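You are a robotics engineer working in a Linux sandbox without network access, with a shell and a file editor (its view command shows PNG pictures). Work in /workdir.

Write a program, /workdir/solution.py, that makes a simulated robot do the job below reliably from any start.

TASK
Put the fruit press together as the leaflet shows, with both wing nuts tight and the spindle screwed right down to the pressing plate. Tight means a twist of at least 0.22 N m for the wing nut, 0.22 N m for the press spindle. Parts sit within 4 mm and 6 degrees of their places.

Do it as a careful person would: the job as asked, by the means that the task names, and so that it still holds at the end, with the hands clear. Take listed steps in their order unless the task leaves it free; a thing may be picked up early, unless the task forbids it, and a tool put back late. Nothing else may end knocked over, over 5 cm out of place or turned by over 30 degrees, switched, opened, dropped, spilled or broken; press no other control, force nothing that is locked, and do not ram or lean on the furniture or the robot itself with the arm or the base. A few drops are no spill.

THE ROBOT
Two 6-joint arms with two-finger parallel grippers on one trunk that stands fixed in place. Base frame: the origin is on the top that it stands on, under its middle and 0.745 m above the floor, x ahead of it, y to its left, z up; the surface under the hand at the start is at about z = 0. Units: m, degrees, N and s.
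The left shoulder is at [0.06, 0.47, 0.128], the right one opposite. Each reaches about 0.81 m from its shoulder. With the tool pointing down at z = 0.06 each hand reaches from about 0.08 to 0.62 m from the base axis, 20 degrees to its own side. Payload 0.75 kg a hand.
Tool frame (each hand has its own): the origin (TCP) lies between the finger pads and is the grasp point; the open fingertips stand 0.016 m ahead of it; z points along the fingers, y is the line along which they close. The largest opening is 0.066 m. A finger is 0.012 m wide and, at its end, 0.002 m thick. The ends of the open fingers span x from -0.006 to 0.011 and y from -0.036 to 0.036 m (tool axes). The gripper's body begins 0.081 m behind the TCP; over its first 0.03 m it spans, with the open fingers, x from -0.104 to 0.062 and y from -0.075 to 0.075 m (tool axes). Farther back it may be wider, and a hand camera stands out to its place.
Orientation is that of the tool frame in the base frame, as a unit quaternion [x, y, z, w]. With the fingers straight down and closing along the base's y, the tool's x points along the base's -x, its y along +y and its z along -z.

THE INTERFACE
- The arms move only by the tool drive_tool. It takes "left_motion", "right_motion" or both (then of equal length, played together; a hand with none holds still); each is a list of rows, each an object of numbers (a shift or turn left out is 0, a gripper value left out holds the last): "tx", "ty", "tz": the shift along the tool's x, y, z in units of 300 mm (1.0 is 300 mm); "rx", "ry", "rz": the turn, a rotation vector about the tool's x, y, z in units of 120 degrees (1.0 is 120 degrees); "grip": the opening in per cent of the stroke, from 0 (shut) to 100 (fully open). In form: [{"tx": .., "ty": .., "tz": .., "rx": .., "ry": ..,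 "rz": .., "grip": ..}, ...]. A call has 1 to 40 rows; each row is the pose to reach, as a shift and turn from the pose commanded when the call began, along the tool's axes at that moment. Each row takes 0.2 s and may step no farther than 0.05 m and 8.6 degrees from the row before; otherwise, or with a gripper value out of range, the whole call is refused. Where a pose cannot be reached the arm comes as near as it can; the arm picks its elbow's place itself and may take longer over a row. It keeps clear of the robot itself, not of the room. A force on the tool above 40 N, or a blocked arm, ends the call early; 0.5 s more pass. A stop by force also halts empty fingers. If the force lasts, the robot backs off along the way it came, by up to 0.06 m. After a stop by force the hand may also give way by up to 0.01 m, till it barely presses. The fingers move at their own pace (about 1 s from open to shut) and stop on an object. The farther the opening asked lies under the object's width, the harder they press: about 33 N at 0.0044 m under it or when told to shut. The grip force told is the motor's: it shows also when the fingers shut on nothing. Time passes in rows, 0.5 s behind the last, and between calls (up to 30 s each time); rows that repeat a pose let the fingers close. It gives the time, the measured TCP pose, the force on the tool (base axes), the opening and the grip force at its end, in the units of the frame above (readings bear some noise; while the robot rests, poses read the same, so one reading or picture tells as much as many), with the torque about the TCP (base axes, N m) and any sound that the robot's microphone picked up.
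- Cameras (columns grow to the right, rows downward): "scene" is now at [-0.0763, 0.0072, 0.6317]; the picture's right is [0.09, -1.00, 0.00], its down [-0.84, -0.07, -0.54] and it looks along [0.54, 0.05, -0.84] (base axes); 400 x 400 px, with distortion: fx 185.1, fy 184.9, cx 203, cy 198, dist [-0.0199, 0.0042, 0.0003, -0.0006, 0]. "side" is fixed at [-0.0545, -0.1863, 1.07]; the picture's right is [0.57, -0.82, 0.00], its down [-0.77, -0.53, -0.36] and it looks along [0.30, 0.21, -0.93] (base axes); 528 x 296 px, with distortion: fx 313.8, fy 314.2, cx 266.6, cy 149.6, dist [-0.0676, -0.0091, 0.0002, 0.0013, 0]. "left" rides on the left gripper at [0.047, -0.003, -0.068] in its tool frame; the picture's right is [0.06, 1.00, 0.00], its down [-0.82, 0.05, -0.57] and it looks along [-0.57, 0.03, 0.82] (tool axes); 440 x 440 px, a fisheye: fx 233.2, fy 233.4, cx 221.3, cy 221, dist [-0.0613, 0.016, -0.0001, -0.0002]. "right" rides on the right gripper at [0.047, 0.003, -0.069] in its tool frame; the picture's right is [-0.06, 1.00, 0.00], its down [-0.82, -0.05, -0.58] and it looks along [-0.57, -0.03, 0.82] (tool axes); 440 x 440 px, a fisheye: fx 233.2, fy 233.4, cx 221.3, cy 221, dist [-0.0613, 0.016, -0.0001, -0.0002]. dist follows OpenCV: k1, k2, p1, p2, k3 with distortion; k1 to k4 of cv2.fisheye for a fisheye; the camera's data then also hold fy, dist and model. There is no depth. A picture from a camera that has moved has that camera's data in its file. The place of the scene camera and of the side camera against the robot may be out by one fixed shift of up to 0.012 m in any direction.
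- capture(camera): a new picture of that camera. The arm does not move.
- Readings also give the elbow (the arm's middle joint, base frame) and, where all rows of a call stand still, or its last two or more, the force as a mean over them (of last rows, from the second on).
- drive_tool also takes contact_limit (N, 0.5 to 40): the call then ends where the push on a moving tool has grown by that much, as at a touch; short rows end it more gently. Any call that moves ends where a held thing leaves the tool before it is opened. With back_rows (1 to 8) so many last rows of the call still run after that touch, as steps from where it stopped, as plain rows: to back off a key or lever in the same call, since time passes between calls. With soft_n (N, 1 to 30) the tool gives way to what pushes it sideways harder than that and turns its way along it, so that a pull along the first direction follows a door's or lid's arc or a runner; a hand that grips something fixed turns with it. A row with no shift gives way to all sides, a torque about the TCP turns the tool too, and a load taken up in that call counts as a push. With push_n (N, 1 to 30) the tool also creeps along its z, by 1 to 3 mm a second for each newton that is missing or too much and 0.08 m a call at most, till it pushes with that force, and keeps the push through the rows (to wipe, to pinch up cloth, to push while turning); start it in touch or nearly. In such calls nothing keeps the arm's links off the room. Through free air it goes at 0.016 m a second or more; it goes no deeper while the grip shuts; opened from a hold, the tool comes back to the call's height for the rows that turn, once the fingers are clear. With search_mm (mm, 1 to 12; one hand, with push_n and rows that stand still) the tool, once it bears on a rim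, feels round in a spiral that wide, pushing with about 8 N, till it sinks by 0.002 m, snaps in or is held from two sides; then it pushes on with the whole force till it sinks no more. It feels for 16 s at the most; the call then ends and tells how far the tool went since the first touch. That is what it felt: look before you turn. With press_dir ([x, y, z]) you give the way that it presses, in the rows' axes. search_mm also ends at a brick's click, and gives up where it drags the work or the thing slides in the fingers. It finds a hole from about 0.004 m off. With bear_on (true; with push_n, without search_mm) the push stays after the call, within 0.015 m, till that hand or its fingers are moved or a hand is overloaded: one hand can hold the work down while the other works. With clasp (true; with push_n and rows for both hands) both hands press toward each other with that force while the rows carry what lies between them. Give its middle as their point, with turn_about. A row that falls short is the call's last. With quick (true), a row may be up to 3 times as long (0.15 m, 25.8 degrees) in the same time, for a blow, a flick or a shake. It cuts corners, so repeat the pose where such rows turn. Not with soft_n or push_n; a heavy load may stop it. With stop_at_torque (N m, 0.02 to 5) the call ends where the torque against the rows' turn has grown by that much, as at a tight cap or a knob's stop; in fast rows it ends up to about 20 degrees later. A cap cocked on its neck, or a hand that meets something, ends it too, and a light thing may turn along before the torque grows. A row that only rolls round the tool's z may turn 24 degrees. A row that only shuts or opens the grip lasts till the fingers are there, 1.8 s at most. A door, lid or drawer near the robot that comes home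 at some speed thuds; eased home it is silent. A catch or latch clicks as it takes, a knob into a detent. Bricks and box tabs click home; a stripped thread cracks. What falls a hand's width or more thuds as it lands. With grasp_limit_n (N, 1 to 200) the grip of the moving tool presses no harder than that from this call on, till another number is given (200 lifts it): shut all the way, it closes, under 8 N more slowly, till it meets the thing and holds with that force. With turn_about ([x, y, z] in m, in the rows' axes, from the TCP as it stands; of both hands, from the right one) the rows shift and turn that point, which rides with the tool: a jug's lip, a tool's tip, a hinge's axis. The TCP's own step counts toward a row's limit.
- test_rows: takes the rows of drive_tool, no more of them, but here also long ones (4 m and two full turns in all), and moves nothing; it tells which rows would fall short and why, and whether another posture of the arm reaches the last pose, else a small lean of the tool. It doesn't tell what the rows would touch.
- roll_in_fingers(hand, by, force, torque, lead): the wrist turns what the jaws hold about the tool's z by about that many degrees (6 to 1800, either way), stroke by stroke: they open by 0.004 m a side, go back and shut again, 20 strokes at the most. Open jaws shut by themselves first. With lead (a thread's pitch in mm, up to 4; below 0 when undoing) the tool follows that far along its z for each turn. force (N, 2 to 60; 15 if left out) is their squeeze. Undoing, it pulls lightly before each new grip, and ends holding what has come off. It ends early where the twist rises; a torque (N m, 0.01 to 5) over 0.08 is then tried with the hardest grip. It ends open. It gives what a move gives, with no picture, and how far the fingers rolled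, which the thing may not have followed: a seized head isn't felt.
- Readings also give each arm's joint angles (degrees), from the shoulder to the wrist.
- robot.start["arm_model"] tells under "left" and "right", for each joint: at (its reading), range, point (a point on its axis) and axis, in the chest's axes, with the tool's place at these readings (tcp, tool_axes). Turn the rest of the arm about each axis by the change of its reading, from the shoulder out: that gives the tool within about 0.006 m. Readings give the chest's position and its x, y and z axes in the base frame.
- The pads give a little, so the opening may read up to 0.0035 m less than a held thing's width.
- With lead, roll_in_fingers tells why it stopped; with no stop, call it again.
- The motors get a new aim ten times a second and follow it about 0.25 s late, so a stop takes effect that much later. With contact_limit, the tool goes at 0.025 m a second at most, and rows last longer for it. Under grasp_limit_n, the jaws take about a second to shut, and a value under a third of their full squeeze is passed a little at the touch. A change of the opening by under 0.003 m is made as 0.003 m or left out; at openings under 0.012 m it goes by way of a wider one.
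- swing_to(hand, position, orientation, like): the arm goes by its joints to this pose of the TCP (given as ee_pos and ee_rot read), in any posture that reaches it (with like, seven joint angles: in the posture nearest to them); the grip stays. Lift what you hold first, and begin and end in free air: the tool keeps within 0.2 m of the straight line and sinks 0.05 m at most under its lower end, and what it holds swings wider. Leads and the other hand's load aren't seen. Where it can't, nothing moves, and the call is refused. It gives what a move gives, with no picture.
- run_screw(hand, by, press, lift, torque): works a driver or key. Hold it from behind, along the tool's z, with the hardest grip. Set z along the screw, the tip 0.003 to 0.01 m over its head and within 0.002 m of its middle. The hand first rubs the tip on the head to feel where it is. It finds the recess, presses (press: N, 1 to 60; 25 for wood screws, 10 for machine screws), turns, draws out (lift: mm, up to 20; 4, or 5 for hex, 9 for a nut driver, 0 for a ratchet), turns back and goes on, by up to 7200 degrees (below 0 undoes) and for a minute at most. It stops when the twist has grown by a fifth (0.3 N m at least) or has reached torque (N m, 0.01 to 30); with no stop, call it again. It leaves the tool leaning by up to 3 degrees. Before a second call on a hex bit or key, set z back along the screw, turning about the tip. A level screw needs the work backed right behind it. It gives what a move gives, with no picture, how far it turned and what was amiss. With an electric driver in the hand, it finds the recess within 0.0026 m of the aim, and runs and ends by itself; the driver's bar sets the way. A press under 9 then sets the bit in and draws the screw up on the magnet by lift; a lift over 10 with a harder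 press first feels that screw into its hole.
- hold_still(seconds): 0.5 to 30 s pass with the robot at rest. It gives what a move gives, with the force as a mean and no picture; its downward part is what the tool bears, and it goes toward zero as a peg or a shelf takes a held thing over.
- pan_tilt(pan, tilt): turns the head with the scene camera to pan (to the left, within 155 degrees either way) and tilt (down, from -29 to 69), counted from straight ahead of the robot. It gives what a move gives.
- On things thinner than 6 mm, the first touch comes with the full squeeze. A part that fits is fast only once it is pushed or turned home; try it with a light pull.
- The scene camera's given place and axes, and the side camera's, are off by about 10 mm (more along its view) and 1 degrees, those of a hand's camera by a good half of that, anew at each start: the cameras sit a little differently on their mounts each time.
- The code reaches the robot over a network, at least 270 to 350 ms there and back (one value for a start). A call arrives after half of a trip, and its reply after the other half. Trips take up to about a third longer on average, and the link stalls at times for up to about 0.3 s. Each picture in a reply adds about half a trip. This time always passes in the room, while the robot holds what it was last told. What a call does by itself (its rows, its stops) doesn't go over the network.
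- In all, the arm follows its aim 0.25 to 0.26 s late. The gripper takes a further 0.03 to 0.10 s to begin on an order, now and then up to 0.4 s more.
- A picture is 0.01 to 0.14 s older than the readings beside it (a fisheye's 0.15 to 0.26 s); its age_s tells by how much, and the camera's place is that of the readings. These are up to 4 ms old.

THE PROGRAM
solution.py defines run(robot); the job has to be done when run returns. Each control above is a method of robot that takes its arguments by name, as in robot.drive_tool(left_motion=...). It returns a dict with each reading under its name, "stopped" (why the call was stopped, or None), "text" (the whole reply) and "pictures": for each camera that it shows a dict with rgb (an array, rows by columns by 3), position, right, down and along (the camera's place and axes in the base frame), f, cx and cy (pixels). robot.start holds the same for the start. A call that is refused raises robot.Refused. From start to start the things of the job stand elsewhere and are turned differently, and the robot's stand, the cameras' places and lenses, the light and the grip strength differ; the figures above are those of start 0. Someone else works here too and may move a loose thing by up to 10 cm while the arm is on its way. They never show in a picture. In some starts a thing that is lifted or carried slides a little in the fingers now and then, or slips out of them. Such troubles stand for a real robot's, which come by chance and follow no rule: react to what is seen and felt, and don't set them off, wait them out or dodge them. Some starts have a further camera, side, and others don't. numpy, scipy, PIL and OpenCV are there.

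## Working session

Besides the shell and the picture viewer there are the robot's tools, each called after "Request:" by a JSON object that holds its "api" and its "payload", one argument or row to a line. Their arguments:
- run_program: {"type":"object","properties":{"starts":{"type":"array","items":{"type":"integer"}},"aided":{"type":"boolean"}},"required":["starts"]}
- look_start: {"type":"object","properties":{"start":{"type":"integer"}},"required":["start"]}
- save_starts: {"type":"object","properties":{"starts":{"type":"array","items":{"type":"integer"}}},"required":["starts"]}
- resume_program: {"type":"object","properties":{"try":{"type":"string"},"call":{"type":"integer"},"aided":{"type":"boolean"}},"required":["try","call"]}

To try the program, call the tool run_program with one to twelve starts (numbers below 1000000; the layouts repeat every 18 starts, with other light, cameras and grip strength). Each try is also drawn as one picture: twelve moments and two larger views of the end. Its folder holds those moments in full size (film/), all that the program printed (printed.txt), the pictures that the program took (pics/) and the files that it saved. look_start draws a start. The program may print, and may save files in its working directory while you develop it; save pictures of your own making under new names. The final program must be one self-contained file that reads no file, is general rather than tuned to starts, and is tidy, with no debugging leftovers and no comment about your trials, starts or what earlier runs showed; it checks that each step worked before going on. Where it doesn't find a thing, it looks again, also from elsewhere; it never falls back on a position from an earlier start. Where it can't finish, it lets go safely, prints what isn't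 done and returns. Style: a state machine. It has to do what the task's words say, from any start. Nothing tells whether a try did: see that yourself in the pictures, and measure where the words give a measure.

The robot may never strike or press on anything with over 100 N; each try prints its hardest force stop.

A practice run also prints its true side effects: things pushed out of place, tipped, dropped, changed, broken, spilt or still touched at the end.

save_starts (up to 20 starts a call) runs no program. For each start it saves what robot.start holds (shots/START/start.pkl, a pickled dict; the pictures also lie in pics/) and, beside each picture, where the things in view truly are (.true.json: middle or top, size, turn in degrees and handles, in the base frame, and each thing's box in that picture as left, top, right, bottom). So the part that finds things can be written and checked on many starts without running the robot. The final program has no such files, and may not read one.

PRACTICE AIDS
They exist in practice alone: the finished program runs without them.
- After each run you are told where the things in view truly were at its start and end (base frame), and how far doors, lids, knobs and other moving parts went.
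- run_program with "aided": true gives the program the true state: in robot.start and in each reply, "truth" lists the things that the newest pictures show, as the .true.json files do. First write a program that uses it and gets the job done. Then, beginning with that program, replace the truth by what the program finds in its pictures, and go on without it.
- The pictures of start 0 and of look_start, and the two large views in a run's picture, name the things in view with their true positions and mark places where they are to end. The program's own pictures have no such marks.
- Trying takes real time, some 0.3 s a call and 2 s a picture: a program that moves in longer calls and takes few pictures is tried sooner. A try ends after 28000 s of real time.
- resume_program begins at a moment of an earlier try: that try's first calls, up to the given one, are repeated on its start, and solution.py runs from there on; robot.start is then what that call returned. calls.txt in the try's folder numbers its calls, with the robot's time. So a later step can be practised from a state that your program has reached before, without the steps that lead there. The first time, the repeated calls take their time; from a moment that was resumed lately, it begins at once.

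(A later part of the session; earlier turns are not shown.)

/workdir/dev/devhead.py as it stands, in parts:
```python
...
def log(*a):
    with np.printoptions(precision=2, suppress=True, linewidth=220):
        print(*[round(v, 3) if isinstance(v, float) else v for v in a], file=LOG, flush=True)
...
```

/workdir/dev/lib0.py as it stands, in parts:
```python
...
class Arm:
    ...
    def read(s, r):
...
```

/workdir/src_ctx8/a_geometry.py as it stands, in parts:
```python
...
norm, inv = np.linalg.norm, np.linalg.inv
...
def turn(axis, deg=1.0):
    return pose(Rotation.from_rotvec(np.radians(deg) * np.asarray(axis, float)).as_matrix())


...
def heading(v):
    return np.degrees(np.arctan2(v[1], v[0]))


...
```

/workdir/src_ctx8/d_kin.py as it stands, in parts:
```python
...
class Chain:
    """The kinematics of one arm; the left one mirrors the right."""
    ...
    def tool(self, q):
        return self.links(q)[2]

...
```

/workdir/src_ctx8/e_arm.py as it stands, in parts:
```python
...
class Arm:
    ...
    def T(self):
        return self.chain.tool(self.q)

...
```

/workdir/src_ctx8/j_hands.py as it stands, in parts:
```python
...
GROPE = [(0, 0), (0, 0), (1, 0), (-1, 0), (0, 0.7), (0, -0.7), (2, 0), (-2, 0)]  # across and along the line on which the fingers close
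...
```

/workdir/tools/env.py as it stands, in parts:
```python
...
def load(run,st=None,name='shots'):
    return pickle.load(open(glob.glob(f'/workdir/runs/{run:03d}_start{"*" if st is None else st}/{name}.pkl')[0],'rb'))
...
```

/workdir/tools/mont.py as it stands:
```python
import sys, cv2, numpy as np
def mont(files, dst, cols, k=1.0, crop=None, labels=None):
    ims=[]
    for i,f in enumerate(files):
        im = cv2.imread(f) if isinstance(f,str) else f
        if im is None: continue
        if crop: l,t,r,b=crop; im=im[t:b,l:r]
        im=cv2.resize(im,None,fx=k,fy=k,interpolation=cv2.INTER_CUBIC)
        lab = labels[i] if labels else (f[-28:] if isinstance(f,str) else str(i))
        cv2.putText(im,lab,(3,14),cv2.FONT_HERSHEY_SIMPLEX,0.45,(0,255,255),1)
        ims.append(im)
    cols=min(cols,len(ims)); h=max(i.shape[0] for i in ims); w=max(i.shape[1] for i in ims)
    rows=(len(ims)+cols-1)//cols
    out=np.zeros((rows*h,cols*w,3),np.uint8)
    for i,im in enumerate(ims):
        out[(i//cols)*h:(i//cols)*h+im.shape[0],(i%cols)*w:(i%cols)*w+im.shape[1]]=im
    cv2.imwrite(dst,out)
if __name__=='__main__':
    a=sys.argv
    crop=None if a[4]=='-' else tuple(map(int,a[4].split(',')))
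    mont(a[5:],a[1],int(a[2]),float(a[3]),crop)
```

```bash
cd /workdir; grep -n "PICK" runs/017_start39/log.txt | tail -1; awk '/PICK/{buf=""} {buf=buf"\n"$0} /SETBACK/{print buf; exit}' runs/017_start39/log.txt | cut -c1-150 | head -70
```

```text
223:PICK stave [ 176.97 -258.08   59.65] cost 0.537 detours False right hold 0.0 lean 15 [ 57.81 -26.19 140.98   5.31  50.82 -18.63]

PICK stave [ 176.97 -258.08   59.65] cost 0.537 detours False right hold 0.0 lean 15 [ 57.81 -26.19 140.98   5.31  50.82 -18.63]
  fit 70 rack 0.64 n333 [ 0.16 -0.67  0.18] [-0.06  0.03  0.04]
  fit 70 stave 0.69 n41 [-0.19 -0.42  0.02] [-0.03  0.05 -0.7 ]
   settle [-0.92 -0.23  0.35]
  gripped 10.1 21.7 [ 0.44 -0.67  0.93]
PUT stave cost 0.277 goal [259.94  48.77  26.5 ] [ 66.9   32.62  64.55   6.24  69.1  -24.61]
  fit 71 stave 0.58 n31 [-0.89  0.36  0.04] [-0.05  0.42  0.09]
  fit 71 stave 0.58 n31 [-1.28  0.39  0.63] [-0.04  0.66  0.08]
  way 3 0
  fit 72 base 0.53 n411 [-0.17  0.71  0.13] [-0.   -0.01  0.04]
   settle [-1.16 -0.8  -0.74]
   settle [ 1.11  0.46 -1.1 ]
   settle [-2.63 -1.29 -1.09]
  lower aim 10.5 0 [-0.06 -0.06 14.77] [-0.4, -1.3, 6.9]
  fit 73 stave 0.56 n31 [-0.18 -0.6   0.31] [-0.36  0.32  0.41]
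  fit 73 stave 0.56 n31 [ 1.14  0.21 -0.83] [ 0.03 -0.72  0.15]
  way 3 0
  fit 74 base 0.52 n390 [-0.17  0.09  0.09] [-0.01 -0.01 -0.02]
   settle [-2.96  0.28  0.03]
   settle [ 0.36  0.42 -0.81]
  lower aim 10.5 0 [ 1.01  2.51 15.12] [0.8, 4.0, 10.1]
  fit 75 stave 0.61 n31 [-0.12  0.27 -0.06] [-0.03  1.38  0.14]
  fit 75 stave 0.62 n32 [-0.3   0.41  0.2 ] [0.04 1.52 0.04]
  way 3 0
  fit 76 base 0.53 n388 [0.15 0.17 0.02] [ 0.   -0.01 -0.04]
   settle [-2.42 -1.13 -0.  ]
   settle [1.28 0.42 0.39]
   settle [-1.46  0.66  1.05]
  lower aim 10.5 0 [ 0.34  1.89 15.31] [-0.1, 1.5, 6.2]
  fit 77 stave 0.61 n32 [-0.07  0.23  0.11] [0.04 0.11 0.06]
  fit 77 stave 0.61 n32 [-0.17  0.21  0.27] [0.04 0.17 0.08]
  way 3 0
  fit 78 base 0.52 n382 [ 0.06 -0.03  0.07] [-0.01 -0.01 -0.05]
   settle [-2.18  0.08 -0.85]
   settle [ 1.01 -1.    0.24]
   settle [-0.35  2.78  1.4 ]
  lower aim 10.5 0 [ 0.45  2.31 15.81] [1.0, 3.3, 9.1]
  fit 79 stave 0.62 n31 [-0.12  0.11 -0.17] [ 0.1   1.92 -0.12]
  fit 79 stave 0.57 n32 [ 2.28 -0.08 -5.47] [-0.01  0.15  0.07]
  way 3 0
  fit 80 base 0.51 n381 [-0.07  0.14  0.11] [-0.01 -0.01  0.02]
   settle [-2.32  0.37  0.13]
   settle [ 0.62  0.04 -0.31]
  lower aim 10.5 0 [ 0.66  0.39 14.38] [1.8, 4.5, 5.2]
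  fit 81 stave 0.60 n31 [ 0.09 -0.05 -0.25] [ 0.03  0.14 -0.08]
  fit 81 stave 0.61 n32 [ 0.33  0.02 -0.61] [ 0.04 -0.03 -0.15]
  way 3 0
  fit 82 base 0.50 n377 [-0.14 -0.02  0.05] [-0.01 -0.01 -0.01]
   settle [-2.3  -0.11 -1.14]
   settle [0.88 0.39 1.08]
   settle [-1.32  0.63 -0.24]
  lower aim 10.5 0 [ 0.32  1.81 16.23] [0.4, 2.7, 8.5]
  fit 83 stave 0.63 n32 [-0.04  0.12  0.14] [-0.04  0.25  0.08]
  fit 83 stave 0.64 n32 [-0.16  0.09  0.32] [-0.05  0.34  0.12]
  way 3 0
  fit 84 base 0.49 n387 [-0.03  0.04 -0.03] [-0.01 -0.01  0.04]
   settle [-2.15  1.39 -1.6 ]
   settle [ 0.32 -0.15 -0.29]
  lower aim 10.5 0 [ 0.41  1.88 15.33] [0.5, 1.3, 4.3]
  fit 85 stave 0.59 n32 [-0.06 -0.5   0.06] [ 0.06 -0.12  0.08]
  fit 85 stave 0.61 n33 [-0.18 -0.45  0.28] [ 0.07 -0.04 -0.  ]
  way 3 0
  fit 86 base 0.50 n367 [0.21 0.13 0.12] [-0.   -0.01 -0.04]
   settle [-1.96 -0.   -2.69]
   settle [ 1.12 -1.39 -0.38]
   settle [-0.57  1.36  2.22]
  lower aim 10.5 0 [ 0.79  2.58 16.85] [2.2, 1.9, 9.5]
SETBACK stave 7 place the stave does not go in
```

```bash
cd /workdir; diff src_ctx7/j_hands.py src/j_hands.py | head -70; diff src_ctx7/e_arm.py src/e_arm.py; for r in 016_start7 016_start10 017_start36 017_start42 017_start39 017_start37 017_start45 017_start47; do echo $r; grep "lower aim 10.5" runs/$r/log.txt | sed 's/.*10.5 0 \[//; s/\].*//' | awk '{printf "%s ", $3} END {print ""}'; done
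```

```text
29a30,34
>         if arm.height < 0.008 and thing.kind != 'hoop':
>             arm.press(up(-arm.height - 0.002) @ T)
>             arm.relax()
>             log('  table at %.1f' % (arm.height / MM), arm.miss(T, PAD) / MM, arm.reply[arm.hand + '_wrist_force'])  # dev
>             thing.T = up(arm.height) @ thing.T
35c40,41
<         arm.held, arm.grasp, arm.width, arm.misses = thing, inv(thing.T) @ arm.T, arm.opening + MM, 0
---
>         slid = inv(thing.T @ hold.T)[:3] @ arm.T[:, 3] * [1, 0, 1]
>         arm.held, arm.grasp, arm.width, arm.misses = thing, hold.T @ shift(slid), arm.opening + MM, 0
45a52,54
>         if not rim:
>             arm.line(T, step=0.008, free=False)
>             return True
50c59
<             for shake in PARTS[arm.held.kind].shakes if edge == rim and rim else (0,):
---
>             for shake in PARTS[arm.held.kind].shakes if edge == rim else (0,):
86c95
<                 T = self.confirm(view, seat.holder, (5, 3, 2))
---
>                 T = self.confirm(view, seat.holder, SPREAD[root.kind], (5, 3, 2))
107,108c116,117
<         stave = thing.kind == 'stave'
<         sigma, reaches = ((0.7, 0.7, 0.7, 1, 1, 1.5), (5, 3, 2)) if stave else (np.maximum(SPREAD[thing.kind], [0, 0, 3, 1.5, 1.5, 0]), (16, 3, 2))
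---
>         stave, tilt = thing.kind == 'stave', 4 if thing.kind == 'spindle' else 1.5
>         sigma, reaches = ((0.7, 0.7, 0.7, 1, 1, 1.5), (5, 3, 2)) if stave else (np.maximum(SPREAD[thing.kind], [0, 0, 3, tilt, tilt, 0]), (16, 3, 2))
167,169c176,178
<         while degrees < sweep and loads[-1] < FIRM and sum(load > TIGHT for load in loads) < 8:
<             degrees += np.clip((FIRM - loads[-1]) / 0.12, 0.8, 3)
<             arm.follow([arm.chain.joints(about(thing.T[:3, 3], turn(Z, -degrees)) @ T)], free=False)
---
>         while degrees < sweep and loads[-1] < FIRM and sum(load > TIGHT for load in loads) < 6:
>             degrees += np.clip((FIRM - max(loads)) / 0.12, 0.8, 3)
>             arm.follow([arm.chain.joints(about(thing.T[:3, 3], turn(Z, -degrees)) @ T)], free=False, stop_at_torque=2 * FIRM)
41a42,46
>     def height(self):
>         """How far the lowest fingertip is above the table."""
>         return min(apply(self.T, finger(side, self.opening)[:2])[:, 2].min() for side in (1, -1))
> 
>     @property
016_start7
17.88 19.46 9.35 12.62 13.56 14.19 10.21 10.9 13.87 17.82 17.24 11.12 14.76 14.23 14.34 15. 10.53 12.02 10.92 11.04 14.33 13.94 
016_start10
15.12 14.99 13.12 16.47 8.37 14.3 11.24 12.57 14.5 10.68 9.4 15.62 12.12 15.35 14.56 11.34 16.08 14.83 14.76 15.38 14.3 16.68 14.43 16.58 10.84 15.06 15.09 14.03 15.3 11.49 11.06 10.43 13.74 
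017_start36
10.6 14.45 14.42 12. 11.13 15.1 14.78 10.98 10.11 10.87 14.99 14.99 11.35 15.16 12.69 14.66 14.18 13.63 12.83 15.42 15.15 11.3 15.22 13.08 12.86 
017_start42
14.98 15.09 11.47 15.21 10.78 15.5 15.08 12.19 15. 11.32 13.53 13.71 15.42 14.91 11.35 14.89 14.78 14.46 14.11 10.77 15.06 15.09 9.63 10.4 9.75 14.96 13.55 
017_start39
14.93 8.35 14.68 10.47 9.01 11.36 9.84 11.09 14.77 15.12 15.31 15.81 14.38 16.23 15.33 16.85 
017_start37
16.07 15.56 14.86 15.09 14.63 14.02 13.7 9.28 11.61 13.78 14.36 14.04 13.6 10.14 11.05 14.6 15.07 12.59 11.75 14.56 15.37 15.74 15.22 15.03 14.49 15.04 17.18 
017_start45
15.65 14.96 14.72 16.18 15.35 15.45 13.93 11.79 10.07 11.12 14.29 12.1 7.75 15.14 14.22 14.56 15.41 14.4 14.92 14.95 16.52 
017_start47
16.02 16.73 10.38 15.81 15.01 13.97 17.86 13.16 13.79 15.28 15.67 15.7 15.6 14.76 15.84 15.62 16.56 
```

```bash
cd /workdir; cat tools/show.py; python tools/show.py 017 39 2 3 - 0 71 72 73 74 85 86 2>&1 | tail -3
```

```text
"""show.py run start k cols crop|- raw idx...  : draw shots with their fits"""
from env import *
def view_of(s):
    v=View(s['pic'],s['T']@s['mount']); v.hide_fingers(s['fv'],s['open']); return v
if __name__=='__main__':
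    a=sys.argv; S=load(int(a[1]),int(a[2])); k=float(a[3]); crop=None if a[5]=='-' else tuple(map(int,a[5].split(','))); im=[]; idx=list(map(int,a[7:]))
    for i in idx:
        s=S[i]; v=view_of(s); last={}
        for f in s['fits']: last[(f['kind'],tuple(np.round(f['T'][:2,3]/.03)))]=f
        im.append(draw(v,[(SHAPES[f['kind']],f['T']) for f in last.values()],k,crop,raw=a[6]=='1'))
    mont(im,'/workdir/v/a.png',int(a[4]),1,labels=[str(i) for i in idx])
```

View /workdir/v/a.png

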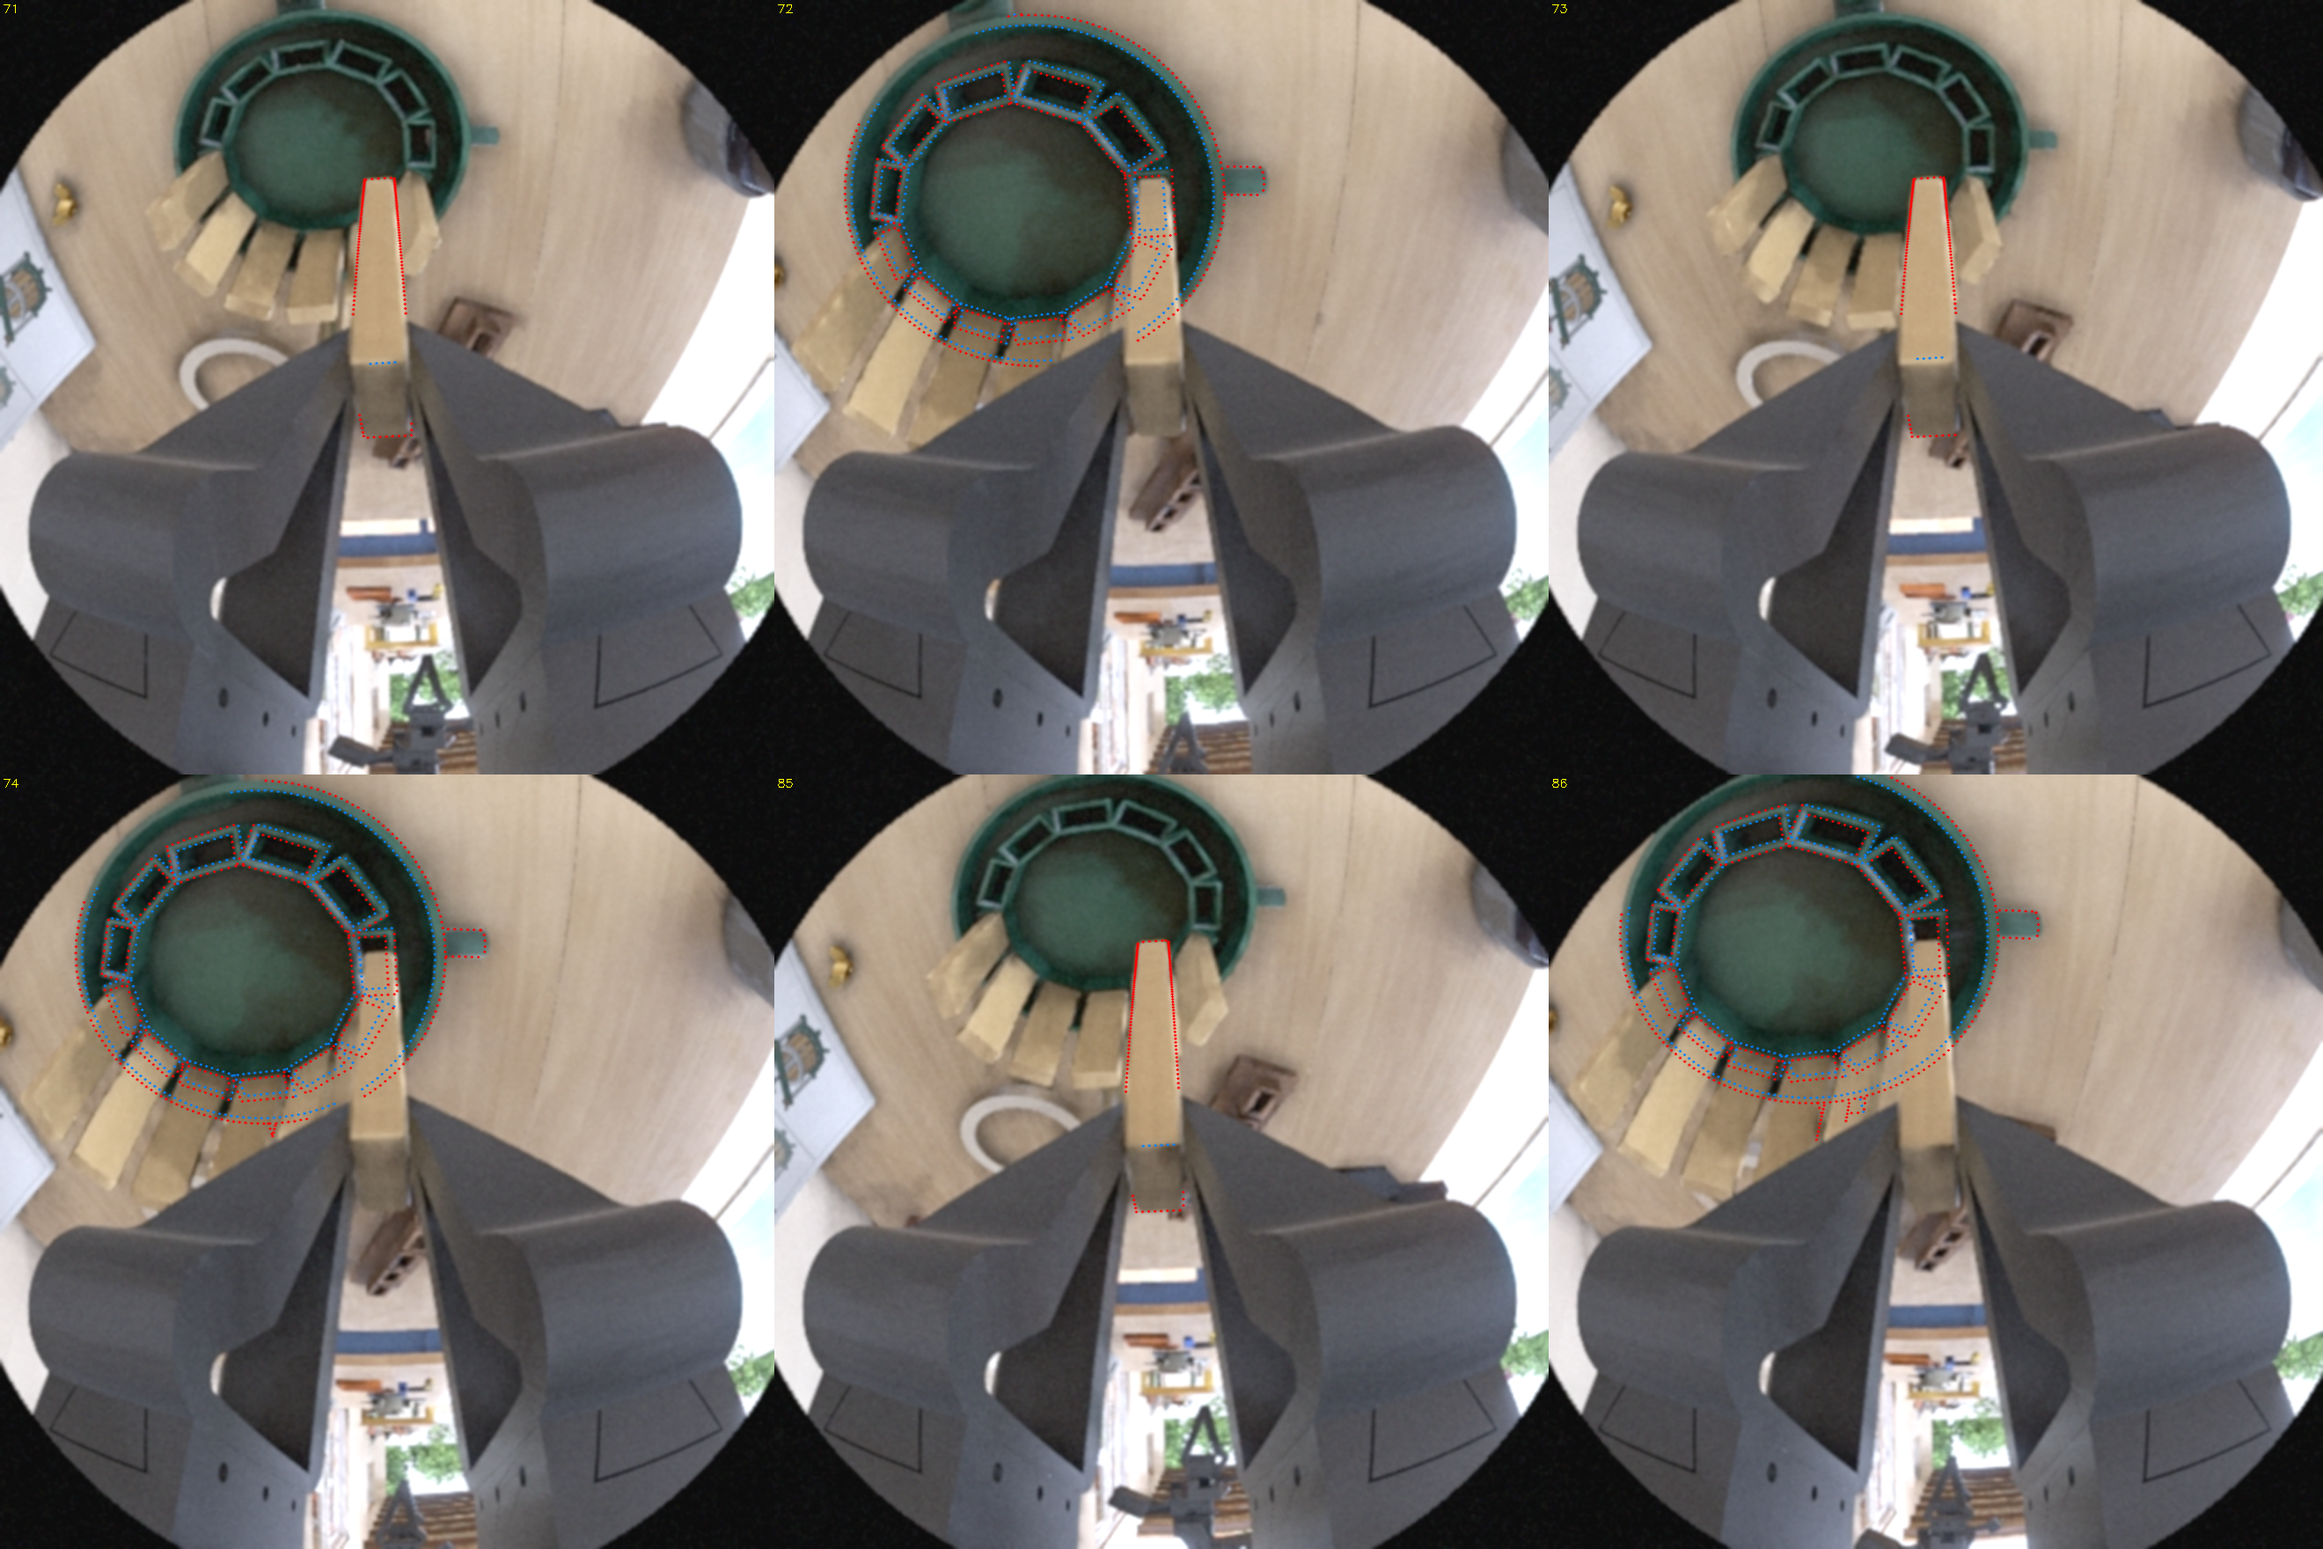

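```bash
cd /workdir; cat tools/env.py | head -60; python - <<'E'
import sys; sys.path.insert(0,'tools')
from env import *
S=load(17,39)
s=S[72]; print(s.keys()); 
for t in s['truth'][:8]: print(t)
E
```

```text
import sys,os,time,pickle,glob
os.environ['OMP_NUM_THREADS']='1'; os.environ['OPENBLAS_NUM_THREADS']='1'
sys.path.insert(0,'/workdir/tools')
from mont import mont
for _f in sorted(glob.glob('/workdir/src/[a-z]_*.py')): exec(compile(open(_f).read(),_f,'exec'))
np.set_printoptions(precision=2,suppress=True,linewidth=200)
def load(run,st=None,name='shots'):
    return pickle.load(open(glob.glob(f'/workdir/runs/{run:03d}_start{"*" if st is None else st}/{name}.pkl')[0],'rb'))
def draw(v,objs,k=3,crop=None,size=None,raw=False):
    im=np.uint8(np.clip(255*np.clip(v.img*[1,.85,.7]*.62,0,9)**.7,0,255))[...,::-1]; im=cv2.resize(im,None,fx=k,fy=k,interpolation=cv2.INTER_CUBIC); U=[]
    for m,T in objs:
        E=outline(m,v,inv(v.T)@T,spacing=.03/k); u=v.see(apply(T,E['P'])); ok=sample(v.valid,u)>.5; U.append(u[ok])
        for p,sl in zip((u[ok]+.5)*k-.5,E['rim'][ok]):
            if not raw: cv2.circle(im,tuple(int(a*8) for a in p),7,(0,0,255) if sl else (255,128,0),-1,cv2.LINE_AA,3)
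    if size:
        c=(U[0].min(0)+U[0].max(0))/2 if len(U[0]) else (220,150); l,t=np.clip(np.array(c)-np.array(size)/2,0,np.array(v.img.shape[1::-1])-size); crop=(l,t,l+size[0],t+size[1])
    if crop: l,t,r,b=crop; im=im[int(t*k):int(t*k)+int((b-t)*k),int(l*k):int(l*k)+int((r-l)*k)]
    return im
def ray(v,uv):
    from scipy.optimize import least_squares
    r=least_squares(lambda x:v.project(np.r_[x,1])-uv,[0,0]).x; return v.T[:3,:3]@unit(np.r_[r,1])
def on_z(v,uv,z):
    d=ray(v,uv); return v.T[:3,3]+d*(z-v.T[2,3])/d[2]
exec(open('/workdir/dev/devhead.py').read())
def cp(run,st,name):
    import types; m=types.ModuleType('solution'); m.__dict__.update(globals())
    class U(pickle.Unpickler):
        def find_class(s,mod,n): return Job if n=='Exp' else globals()[n] if n in globals() and mod.split('.')[0] not in ('numpy','builtins','collections') else super().find_class(mod,n)
    return U(open(f'/workdir/runs/{run:03d}_start{st}/cp_{name}.pkl','rb')).load()
dict_keys(['pic', 'hand', 'T', 'q', 'mount', 'fv', 'open', 'clock', 'fits', 'truth'])
{'name': 'press stave', 'centre': [0.38, 0.05, 0.074], 'size': [0.024, 0.011, 0.095], 'yaw': 90.0, 'tilt': 0, 'foot_top_z': [0.026, 0.121]}
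{'name': 'press stave', 'centre': [0.373, 0.08, 0.074], 'size': [0.024, 0.011, 0.095], 'yaw': -60.0, 'tilt': 0, 'foot_top_z': [0.026, 0.121]}
{'name': 'press stave', 'centre': [0.35, 0.102, 0.074], 'size': [0.024, 0.011, 0.095], 'yaw': 150.0, 'tilt': 0, 'foot_top_z': [0.026, 0.121]}
{'name': 'press stave', 'centre': [0.32, 0.11, 0.074], 'size': [0.024, 0.011, 0.095], 'yaw': -180.0, 'tilt': 0, 'foot_top_z': [0.026, 0.121]}
{'name': 'press stave', 'centre': [0.29, 0.102, 0.074], 'size': [0.024, 0.011, 0.095], 'yaw': -150.0, 'tilt': 0, 'foot_top_z': [0.026, 0.121]}
{'name': 'press stave', 'centre': [0.268, 0.081, 0.074], 'size': [0.024, 0.011, 0.095], 'yaw': -120.0, 'tilt': 0, 'foot_top_z': [0.026, 0.121]}
{'name': 'press stave', 'centre': [0.211, -0.145, 0.06], 'size': [0.024, 0.011, 0.095], 'yaw': -106.0, 'tilt': 0, 'foot_top_z': [0.012, 0.107]}
{'name': 'press stave', 'centre': [0.2, -0.183, 0.06], 'size': [0.024, 0.011, 0.095], 'yaw': -106.0, 'tilt': 0, 'foot_top_z': [0.012, 0.107]}
```

```bash
cd /workdir; cat > tools/ins1.py <<'E'
import re,glob,sys,numpy as np
np.set_printoptions(precision=1,suppress=True,linewidth=200)
rows=[]
for f in sorted(glob.glob('/workdir/runs/01[67]_start*/log.txt')):
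    L=open(f).read().split('\n'); kind=None
    for i,l in enumerate(L):
        if l.startswith('PUT'): kind=l.split()[1]; n=0
        if kind=='stave' and 'lower aim 10.5' in l:
            v=[float(x) for x in re.findall(r'-?\d+\.\d*',l)][1:]
            nxt=[m for m in L[i+1:i+3] if 'lower aim -3' in m]
            w=[float(x) for x in re.findall(r'-?\d+\.\d*',nxt[0])][1:] if nxt else [np.nan]*6
            rows.append(v+w+[n]); n+=1
A=np.array(rows); print(len(A))
for lo,hi in zip([0,9,10,11,12,13,13.5,14,14.5,15,15.5,16,16.5,17],[9,10,11,12,13,13.5,14,14.5,15,15.5,16,16.5,17,30]):
    m=(A[:,2]>=lo)&(A[:,2]<hi)
    print(lo,hi,m.sum(),'lat',np.hypot(A[m,0],A[m,1]).mean().round(1),'Fz',A[m,5].mean().round(1),'| then z',np.nanmean(A[m,8]).round(1) if np.isfinite(A[m,8]).any() else '', np.nanmax(A[m,8]).round(1) if np.isfinite(A[m,8]).any() else '','Fz',np.nanmean(A[m,11]).round(1) if np.isfinite(A[m,8]).any() else '')
for n in range(8):
    m=A[:,12]==n; print('attempt',n,m.sum(),(A[m,2]<14).mean().round(2))
E
python tools/ins1.py
```

```text
478
0 9 11 lat 0.9 Fz 1.7 | then z -1.1 0.1 Fz 6.5
9 10 23 lat 0.7 Fz 2.0 | then z -0.8 4.6 Fz 6.5
10 11 64 lat 0.6 Fz 1.8 | then z -0.9 0.6 Fz 6.2
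11 12 68 lat 0.7 Fz 2.0 | then z -0.8 2.7 Fz 6.2
12 13 26 lat 0.8 Fz 2.3 | then z -0.5 1.8 Fz 4.9
13 13.5 11 lat 1.0 Fz 5.6 | then z 5.1 13.2 Fz 8.0
13.5 14 30 lat 0.9 Fz 5.8 | then z 3.2 13.9 Fz 8.1
14 14.5 62 lat 1.0 Fz 7.8 | then z   Fz 
14.5 15 60 lat 1.3 Fz 7.6 | then z   Fz 
15 15.5 56 lat 1.6 Fz 8.2 | then z   Fz 
15.5 16 28 lat 1.5 Fz 7.2 | then z   Fz 
16 16.5 14 lat 1.6 Fz 9.2 | then z   Fz 
16.5 17 12 lat 2.8 Fz 10.1 | then z   Fz 
17 30 13 lat 2.2 Fz 10.9 | then z   Fz 
attempt 0 224 0.52
attempt 1 114 0.39
attempt 2 71 0.72
attempt 3 23 0.22
attempt 4 20 0.4
attempt 5 12 0.33
attempt 6 9 0.44
attempt 7 5 0.0
```

```bash
cd /workdir; cat >> tools/ins1.py <<'E'
m=(A[:,2]>=12.5)&(A[:,2]<14); B=A[m]; B=B[np.argsort(B[:,2])]
for r in B: print(r[:6],r[6:12])
E
python tools/ins1.py | tail -52 | awk 'NR%2==0'; grep -n "def press\|def insert\|push_n\|search_mm" -r dev/*.py old/* 2>/dev/null | head; ls dev runs | tr '\n' ' ' | cut -c1-900
```

```text
[-0.3  0.6 12.6  0.8  2.7  3.1] [-0.1  0.8 -0.7  0.1 -0.1  5.9]
[-0.  -0.5 12.6 -0.1 -0.1  8.7] [ 0.2 -0.6 -2.1 -0.2 -1.   4.7]
[ 0.2 -0.6 12.7  1.   0.7  2.3] [ 0.5 -0.3 -0.6  1.3 -0.1  7.1]
[ 1.2 -0.8 12.8  1.6  0.9  2.1] [ 0.8 -0.7 -0.9  1.8  0.   2. ]
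[ 0.2 -0.5 12.9 -1.   0.   2.8] [ 0.1 -0.1 -0.1  1.3  0.7  7. ]
[ 0.2  2.2 13.  -0.5  2.4  1.8] [-0.1  2.5 -0.1  0.8  2.9  3. ]
[-0.4  0.1 13.1  0.4  1.5  8.5] [ 0.2  0.7 -1.9  3.2  4.7  9.2]
[ 0.  -0.4 13.1  7.5 -9.7  1.3] [ 0.7 -0.8  3.8  5.1 -6.4  1.7]
[ 0.3 -1.3 13.2  1.4 -1.6  9.9] [ 4.  -4.5 12.6 -0.6  0.4 16.3]
[ 0.5 -1.5 13.3  0.   0.5  8.3] [ 1.7 -7.5 12.8 -0.2  0.4 15.9]
[ 0.2  1.  13.4  1.2  1.5  8.4] [ 3.3  6.7 13.2  1.7  0.7 12.9]
[  0.2   0.2  13.5   8.4 -10.    2.9] [ 1.4 -1.6 13.6  5.2 -5.3  8.2]
[-0.1 -0.8 13.6 -0.9  0.   8.7] [ 0.5 -1.  -1.6 -0.7 -0.5  4.4]
[-0.4 -0.1 13.6  2.3  3.5  2.5] [ 0.6  0.4 -0.5  3.4  4.5  9.2]
[-0.2  0.7 13.6  4.7  8.5  3.1] [-0.3  3.5 13.3  0.3  0.9 17.2]
[ 0.3 -0.6 13.7 -0.9  0.1  4.3] [ 0.2 -1.3 -0.8  1.2 -1.2  2. ]
[-0.1  0.3 13.7  3.2 -8.3  3. ] [-0.1  0.  -1.6  0.6  0.2  6.4]
[ 0.6  0.1 13.8 -1.8  0.4  5.9] [ 0.1  0.1 -1.3 -1.5 -1.1  5.8]
[ 0.2 -0.9 13.8  3.2 -8.6  2.2] [ 0.7 -1.3 -1.5  3.3 -3.6  9.2]
[-0.9 -2.2 13.8  2.4 -2.5 10.2] [ 4.8 -5.8 13.3 -0.3 -0.3 13.2]
[-0.1  0.8 13.8  0.  -1.5  7.7] [ 0.2  0.3 -1.6 -0.3 -0.8  4.6]
[-0.2  0.3 13.9  2.4  0.2  8.7] [ 1.5  0.1 -2.5  0.7 -0.2  4.2]
[-0.1 -0.8 13.9  6.3 -9.6  2.9] [-0.2 -1.3 -1.3  1.4 -1.9  2. ]
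[ 0.4  0.7 13.9  3.7  7.4  4.2] [ 2.8  3.9 13.5  0.3 -0.9 17.1]
[ 0.1  0.5 14.   0.7 -2.1  8.3] [ 2.5  5.5 13.7 -1.4 -3.4 21.3]
[-0.5  0.4 14.   1.1  1.8 12.4] [ 1.8  2.6 13.2  1.   0.6 23.5]
old/src3/e_arm.py:119:    def press(self, T, shake=0.0):
dev: devhead.py e1.py e2.py e3.py e4.py e5.py e6.py e7.py lib0.py mesh0.py nutlib.py res.py x1.py x2.py x3.py x4.py  runs: 002_start1 003_start0 004_start0 005_start0 006_start0 006_start1 006_start2 006_start3 007_start0 007_start2 008_start0 008_start2 009_start0 009_start4 010_start1 010_start15 010_start2 010_start3 010_start5 010_start6 010_start8 010_start9 011_start15 012_start15 013_start15 014_start0 014_start15 014_start3 014_start4 014_start5 014_start9 015_start4 016_start10 016_start11 016_start12 016_start13 016_start14 016_start16 016_start17 016_start19 016_start20 016_start21 016_start33 016_start7 017_start36 017_start37 017_start38 017_start39 017_start40 017_start41 017_start42 017_start43 017_start44 017_start45 017_start46 017_start47 
```

```bash
cd /workdir; cat > tools/ins2.py <<'E'
from env import *
import re
num=lambda s:[float(x) for x in re.findall(r'-?\d+\.?\d*(?:e-?\d+)?',s)]
rows=[]
for f in sorted(glob.glob('/workdir/runs/01[67]_start*/log.txt')):
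    L=open(f).read().split('\n'); kind=None; st=int(f.split('start')[1].split('/')[0])
    for i,l in enumerate(L):
        if l.startswith('PICK'): hand='left' if ' left ' in l else 'right'; lean=num(l.split('lean')[1])[0]
        if l.startswith('PUT'):
            kind=l.split()[1]; n=0; q=np.array(num(l.split('[')[-1])); T=Chain(hand).tool(q); R=turn(Z,heading(T[:3,1]))[:2,:2]; goal='goal' in l
        if l.startswith('  way'): sets=[]
        if l.startswith('   settle') and kind=='stave' and 'sets' in dir(): sets.append(num(l))
        if kind=='stave' and 'lower aim 10.5' in l and goal:
            v=num(l)[2:]; aside=np.array(GROPE[n%8][::-1])*1.5
            w=num(L[i+1])[2:] if 'lower aim -3' in L[i+1] else [np.nan]*6
            lo=[m for m in L[i+1:i+6] if 'lowered' in m]; lo=num(lo[0]) if lo and np.isfinite(w[0]) else [np.nan]*4
            conv=norm(np.array(sets[-1])*[1,1,.4])<.8
            rows.append([st,n,lean,*aside,*(R.T@-np.array(sets[-1][:2])+aside),conv,*(R.T@v[:2]+aside),v[2],*(R.T@w[:2]+aside),w[2],*(R.T@lo[:2]+aside),lo[2],lo[3],len(sets)]); n+=1
A=np.array(rows); ok=A[:,13]<3
print(len(A),ok.sum(),'converged',A[:,7].mean(),'settles',A[:,18].mean())
print('final (along,across) mean',A[ok,11:13].mean(0),'sd',A[ok,11:13].std(0)); print('seen after',np.nanmean(A[ok,14:18],0),np.nanstd(A[ok,14:18],0))
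for n in range(4):
    m=ok&(A[:,1]==n); print(n,m.sum(),A[m,11:13].mean(0),A[m,11:13].std(0),'seen',np.nanmean(A[m,14:18],0))
for st in np.unique(A[:,0]):
    m=ok&(A[:,0]==st); print(int(st),m.sum(),(A[:,0]==st).sum(),A[m,11:13].mean(0),A[m,11:13].std(0),end=' | ')
print()
c=A[:,7]>0
for name,col in(('along',5),('across',6)):
    for lo in np.arange(-3,3.1,.5):
        m=c&(A[:,col]>=lo)&(A[:,col]<lo+.5)&(abs(A[:,5])<.8 if col==6 else abs(A[:,6]-.7)<1)
        if m.sum(): print(name,lo,m.sum(),ok[m].mean().round(2),end=' | ')
    print()
for l in np.unique(A[:,2]):
    m=(A[:,2]==l)&(A[:,1]<2); print('lean',l,m.sum(),ok[m].mean().round(2),end=' | ')
print(); print('conv',ok[c&(A[:,1]<2)].mean(),'not',ok[~c&(A[:,1]<2)].mean())
E
cd tools; python ins2.py
```

```text
478 217 converged 0.6317991631799164 settles 2.3138075313807533
final (along,across) mean [-0.06  0.11] sd [0.43 0.63]
seen after [-0.02  1.11 -0.85  0.81] [0.46 1.17 0.72 0.66]
0 108 [-0.13  0.06] [0.44 0.57] seen [-0.03  1.05 -0.98  0.86]
1 43 [ 0.01 -0.15] [0.34 0.55] seen [-0.01  1.   -0.98  0.77]
2 48 [-0.01  0.5 ] [0.43 0.45] seen [-0.01  1.45 -0.58  0.76]
3 3 [ 0.33 -1.34] [0.27 1.42] seen [ 0.23 -0.12 -0.27  1.13]
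7 12 22 [-0.14 -0.17] [0.38 0.51] | 10 12 33 [-0.08  0.22] [0.42 0.52] | 11 12 32 [-0.32 -0.02] [0.39 1.13] | 12 12 26 [0.14 0.44] [0.36 0.31] | 13 12 28 [-0.21  0.37] [0.2  0.33] | 14 12 21 [-0.11  0.11] [0.24 1.06] | 16 12 17 [ 0.03 -0.36] [0.26 0.82] | 19 5 10 [0.14 0.42] [0.22 0.53] | 20 5 8 [-0.06 -0.11] [0.31 0.41] | 21 5 7 [-0.28  0.06] [0.18 0.3 ] | 36 12 25 [0.17 0.14] [0.28 0.42] | 37 9 27 [-0.31  0.41] [0.25 0.31] | 38 12 26 [0.06 0.07] [0.65 0.51] | 39 5 16 [ 0.04 -0.05] [0.43 0.7 ] | 40 12 16 [-0.06  0.05] [0.5 0.4] | 41 12 24 [-0.16  0.16] [0.53 0.33] | 42 12 27 [0.14 0.18] [0.47 0.53] | 43 12 29 [0.13 0.15] [0.45 0.4 ] | 44 11 22 [-0.19  0.05] [0.58 0.44] | 45 6 21 [-0.12  0.33] [0.48 0.81] | 46 12 24 [-0.14 -0.22] [0.31 0.67] | 47 3 17 [-0.21  0.56] [0.37 0.41] | 
along -1.5 3 0.33 | along -1.0 9 0.56 | along -0.5 96 0.54 | along 0.0 77 0.52 | along 0.5 26 0.54 | along 1.0 4 0.0 | along 1.5 1 0.0 | 
across -3.0 3 0.0 | across -2.5 1 0.0 | across -2.0 3 0.0 | across -1.5 7 0.29 | across -1.0 13 0.54 | across -0.5 101 0.46 | across 0.0 83 0.54 | across 0.5 26 0.38 | across 1.0 20 0.75 | across 1.5 20 0.6 | across 2.0 3 0.67 | across 2.5 4 0.25 | across 3.0 3 0.67 | 
lean 0.0 13 0.46 | lean 8.0 24 0.62 | lean 15.0 226 0.44 | lean 22.0 17 0.35 | lean 30.0 52 0.42 | lean 38.0 6 0.5 | 
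conv 0.4861111111111111 not 0.3770491803278688
```

```bash
cd /workdir; for s in 36 39 41 47; do stat -c '%w %y %n' runs/017_start$s/log.txt | cut -c12-19,48-55,72-; done; ls -la --time-style=full-iso runs/017_start36/cp_* | awk '{print $7,$9,$10}' | cut -c1-8,19- | sort | tr '\n' ';' | sed 's#runs/017_start36/##g'; cat dev/devhead.py; cat tools/build.py; cat dev/x3.py; cat tools/res.sh dev/res.py
```

```text
04:19:5305:06:36 runs/017_start36/log.txt
04:20:1104:33:04 runs/017_start39/log.txt
04:20:1105:12:41 runs/017_start41/log.txt
04:19:1704:31:06 runs/017_start47/log.txt
04:21:40 cp_stave_1.pkl ;04:23:28 cp_stave_2.pkl ;04:25:01 cp_stave_3.pkl ;04:25:48 cp_stave_4.pkl ;04:27:11 cp_stave_5.pkl ;04:27:56 cp_stave_6.pkl ;04:28:44 cp_stave_7.pkl ;04:30:14 cp_stave_8.pkl ;04:31:44 cp_stave_9.pkl ;04:33:21 cp_stave_10.pkl ;04:34:43 cp_stave_11.pkl ;04:35:59 cp_stave_12.pkl ;04:36:46 cp_hoop.pkl ;04:37:32 cp_pressing_plate.pkl ;04:38:35 cp_beam.pkl ;04:39:33 cp_left_wing_nut.pkl ;04:40:23 cp_left_wing_nut_wind.pkl ;04:48:54 cp_right_wing_nut.pkl ;04:49:30 cp_right_wing_nut_wind.pkl ;04:58:03 cp_spindle.pkl ;04:58:51 cp_spindle_wind.pkl ;import os, sys, time, pickle
LOG = open('log.txt', 'a') if os.path.exists('printed.txt') else sys.stdout
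REC, SHOTS = [], []
def log(*a):
    with np.printoptions(precision=2, suppress=True, linewidth=220):
        print(*[round(v, 3) if isinstance(v, float) else v for v in a], file=LOG, flush=True)
def keep_shot(arm, picture):
    SHOTS.append(dict(pic=picture, hand=arm.hand, T=arm.T, q=arm.q, mount=arm.mount, fv=arm.finger_view, open=arm.opening, clock=arm.reply['clock'], fits=[], truth=getattr(arm.robot, 'truth', None) if isinstance(arm.robot, Counted) else None))
    return len(SHOTS) - 1
def keep_fit(view, kind, T0, T, score, **kw):
    if hasattr(view, 'dev'): SHOTS[view.dev]['fits'].append(dict(kind=kind, T0=T0, T=T, score=score, **kw))
def dev_dump():
    pickle.dump(SHOTS, open('shots.pkl', 'wb')); pickle.dump(REC, open('rec.pkl', 'wb'))
import types
class Counted:
    def __init__(s, robot, n=0): s.r, s.n, s.start, s.Refused, s.truth = robot, n, robot.start, robot.Refused, None
    def __getattr__(s, name):
        def call(**k):
            out = getattr(s.r, name)(**k); s.n += 1
            text = out.get('text', '')
            if name == 'capture': s.truth = out.get('truth')
            for line in text.splitlines():
                if any(w in line.lower() for w in ('sound', 'heard', 'click', 'thud', 'crack', 'slip', 'left the')): log('TEXT', s.n, line[:200])
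            return out
        return call
    def __reduce__(s): return (int, (s.n,))
def _module():
    m = types.ModuleType(__name__); m.__dict__.update(globals()); sys.modules[__name__] = m
def checkpoint(job, step):
    name = step.name.replace(' ', '_') + ('_wind' if step.thing else '')
    if not isinstance(job.robot, Counted) or name in CPS: return
    CPS.add(name); dev_dump() if step.kind != 'stave' else 0; _module(); job.trouble = None; pickle.dump(job, open('cp_%s.pkl' % name, 'wb')); log('CHECKPOINT', name, 'call', job.robot.n, 'clock', max(a.reply['clock'] for a in job.arms))
CPS = set()
def restore(robot, path):
    _module(); job = pickle.load(open('/workdir/runs/' + path, 'rb')); robot.n = job.robot; job.robot = robot
    for a in job.arms: a.robot = robot
    return job
import sys,glob,re
src=''.join(open(f).read() for f in sorted(glob.glob('/workdir/src/[a-z]_*.py')))
if sys.argv[1:]==['final']:
    src=''.join(l for l in src.splitlines(True) if not l.rstrip().endswith('# dev'))
else:
    src+='\n'+open('/workdir/dev/devhead.py').read()+''.join('\n'+open('/workdir/dev/'+f+'.py').read() for f in sys.argv[1:])
    src+='''
_run = run
def run(robot):
    try: _run(Counted(robot))
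    except Exception:
        import traceback; log(traceback.format_exc()); print(traceback.format_exc()[-600:])
    finally: dev_dump()
'''
compile(src,'solution.py','exec'); open('/workdir/solution.py','w').write(src); print(len(src.splitlines()),'lines')
START = int(os.getcwd().split('start')[-1]) if 'start' in os.getcwd() else int(os.environ.get('START', 0))
SHORT, DROP = (17, 33), (19, 20, 21)
SCENES = []
class Exp(Job):
    def photograph(self, thing, at):
        first = len(SHOTS)
        for k in range(3):
            with suppress(Setback): self.face(np.r_[at[:2], 0.02], 0.27 if k < 2 else 0.33, k > 0)
        for arm in self.arms:
            with suppress(Setback): self.park(arm)
        out = self.robot.capture(camera='scene')
        SCENES.append(dict(kind=thing.kind, at=at, shots=list(range(first, len(SHOTS))), pic=out['pictures']['scene'], truth=out.get('truth'),
                           world=[(t.kind, t.T, t.seen) for t in self.world.things if t is not thing]))
        pickle.dump(SCENES, open('scenes.pkl', 'wb'))
        log('DROPPED', thing.kind, at / MM, SCENES[-1]['shots'], 'call', self.robot.n)
    def skip(self, thing):
        self.world.things.remove(thing); self.step.done = True
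    def choose(self):
        if START in SHORT:
            for step in self.steps[:13]: step.done = True
        if START in DROP and self.steps[13].done and not self.world.all('beam'):
            self.world.add('beam', self.base.T @ self.steps[14].places[0]).seen = True
        return super().choose()
    def place(self):
        arm = next(arm for arm in self.arms if arm.held)
        k = self.steps.index(self.step); rng = np.random.default_rng(START * 100 + k)
        if START not in DROP or k in (0, 2, 3, 6, 9): return super().place()
        thing = arm.held; seat = self.planner.put(arm, self.goals())
        self.park(self.arms[arm is self.arms[0]])
        goal = arm.chain.joints(self.way_in(arm, seat)[0] @ arm.grasp)
        points = np.array([arm.q] + list(self.world.route(arm, goal, arm.opening)))
        dense = np.concatenate([np.linspace(a, b, 30, endpoint=False) for a, b in zip(points, points[1:])])
        way = np.r_[0, np.cumsum(norm(np.diff(arm.chain.tool(dense)[:, :3, 3], axis=0), axis=1))]
        share = rng.uniform(0.15, 0.95); n = np.searchsorted(way, share * way[-1])
        arm.through(dense[1:n + 1:3]); at = apply(arm.T, PAD); log('drop share %.2f' % share)
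        arm.held = None; arm.grip(OPEN)
        self.photograph(thing, at); self.skip(thing)
        return self.choose
    def recover(self):
        lost = [arm.held for arm in self.arms if arm.held and arm.opening < arm.width - 0.004]
        at = [apply(arm.T, PAD) for arm in self.arms if arm.held]
        state = super().recover()
        if lost:
            log('LOST', lost[0].kind, at[0] / MM)
            self.photograph(lost[0], at[0])
            if lost[0].kind == 'stave': self.skip(lost[0])
        return state
    def pick(self):
        if self.step.kind == 'stave':
            loose = [t for t in self.world.all('stave') if all(t is not s.thing for s in self.steps)]
            if len(loose) > 6: loose = sorted(loose, key=lambda t: -t.T[1, 3])[:-6]
        return super().pick()
def run(robot): Exp(robot).run()
#!/bin/bash
# res.sh RUNDIR cpname : build a dev program that resumes from a checkpoint
cd /workdir; echo "def run(robot): restore(robot, '$1/cp_$2.pkl').run()" > dev/res.py; python tools/build.py res; grep "CHECKPOINT $2 " runs/$1/log.txt
def run(robot): restore(robot, '014_start4/cp_hoop.pkl').run()
```

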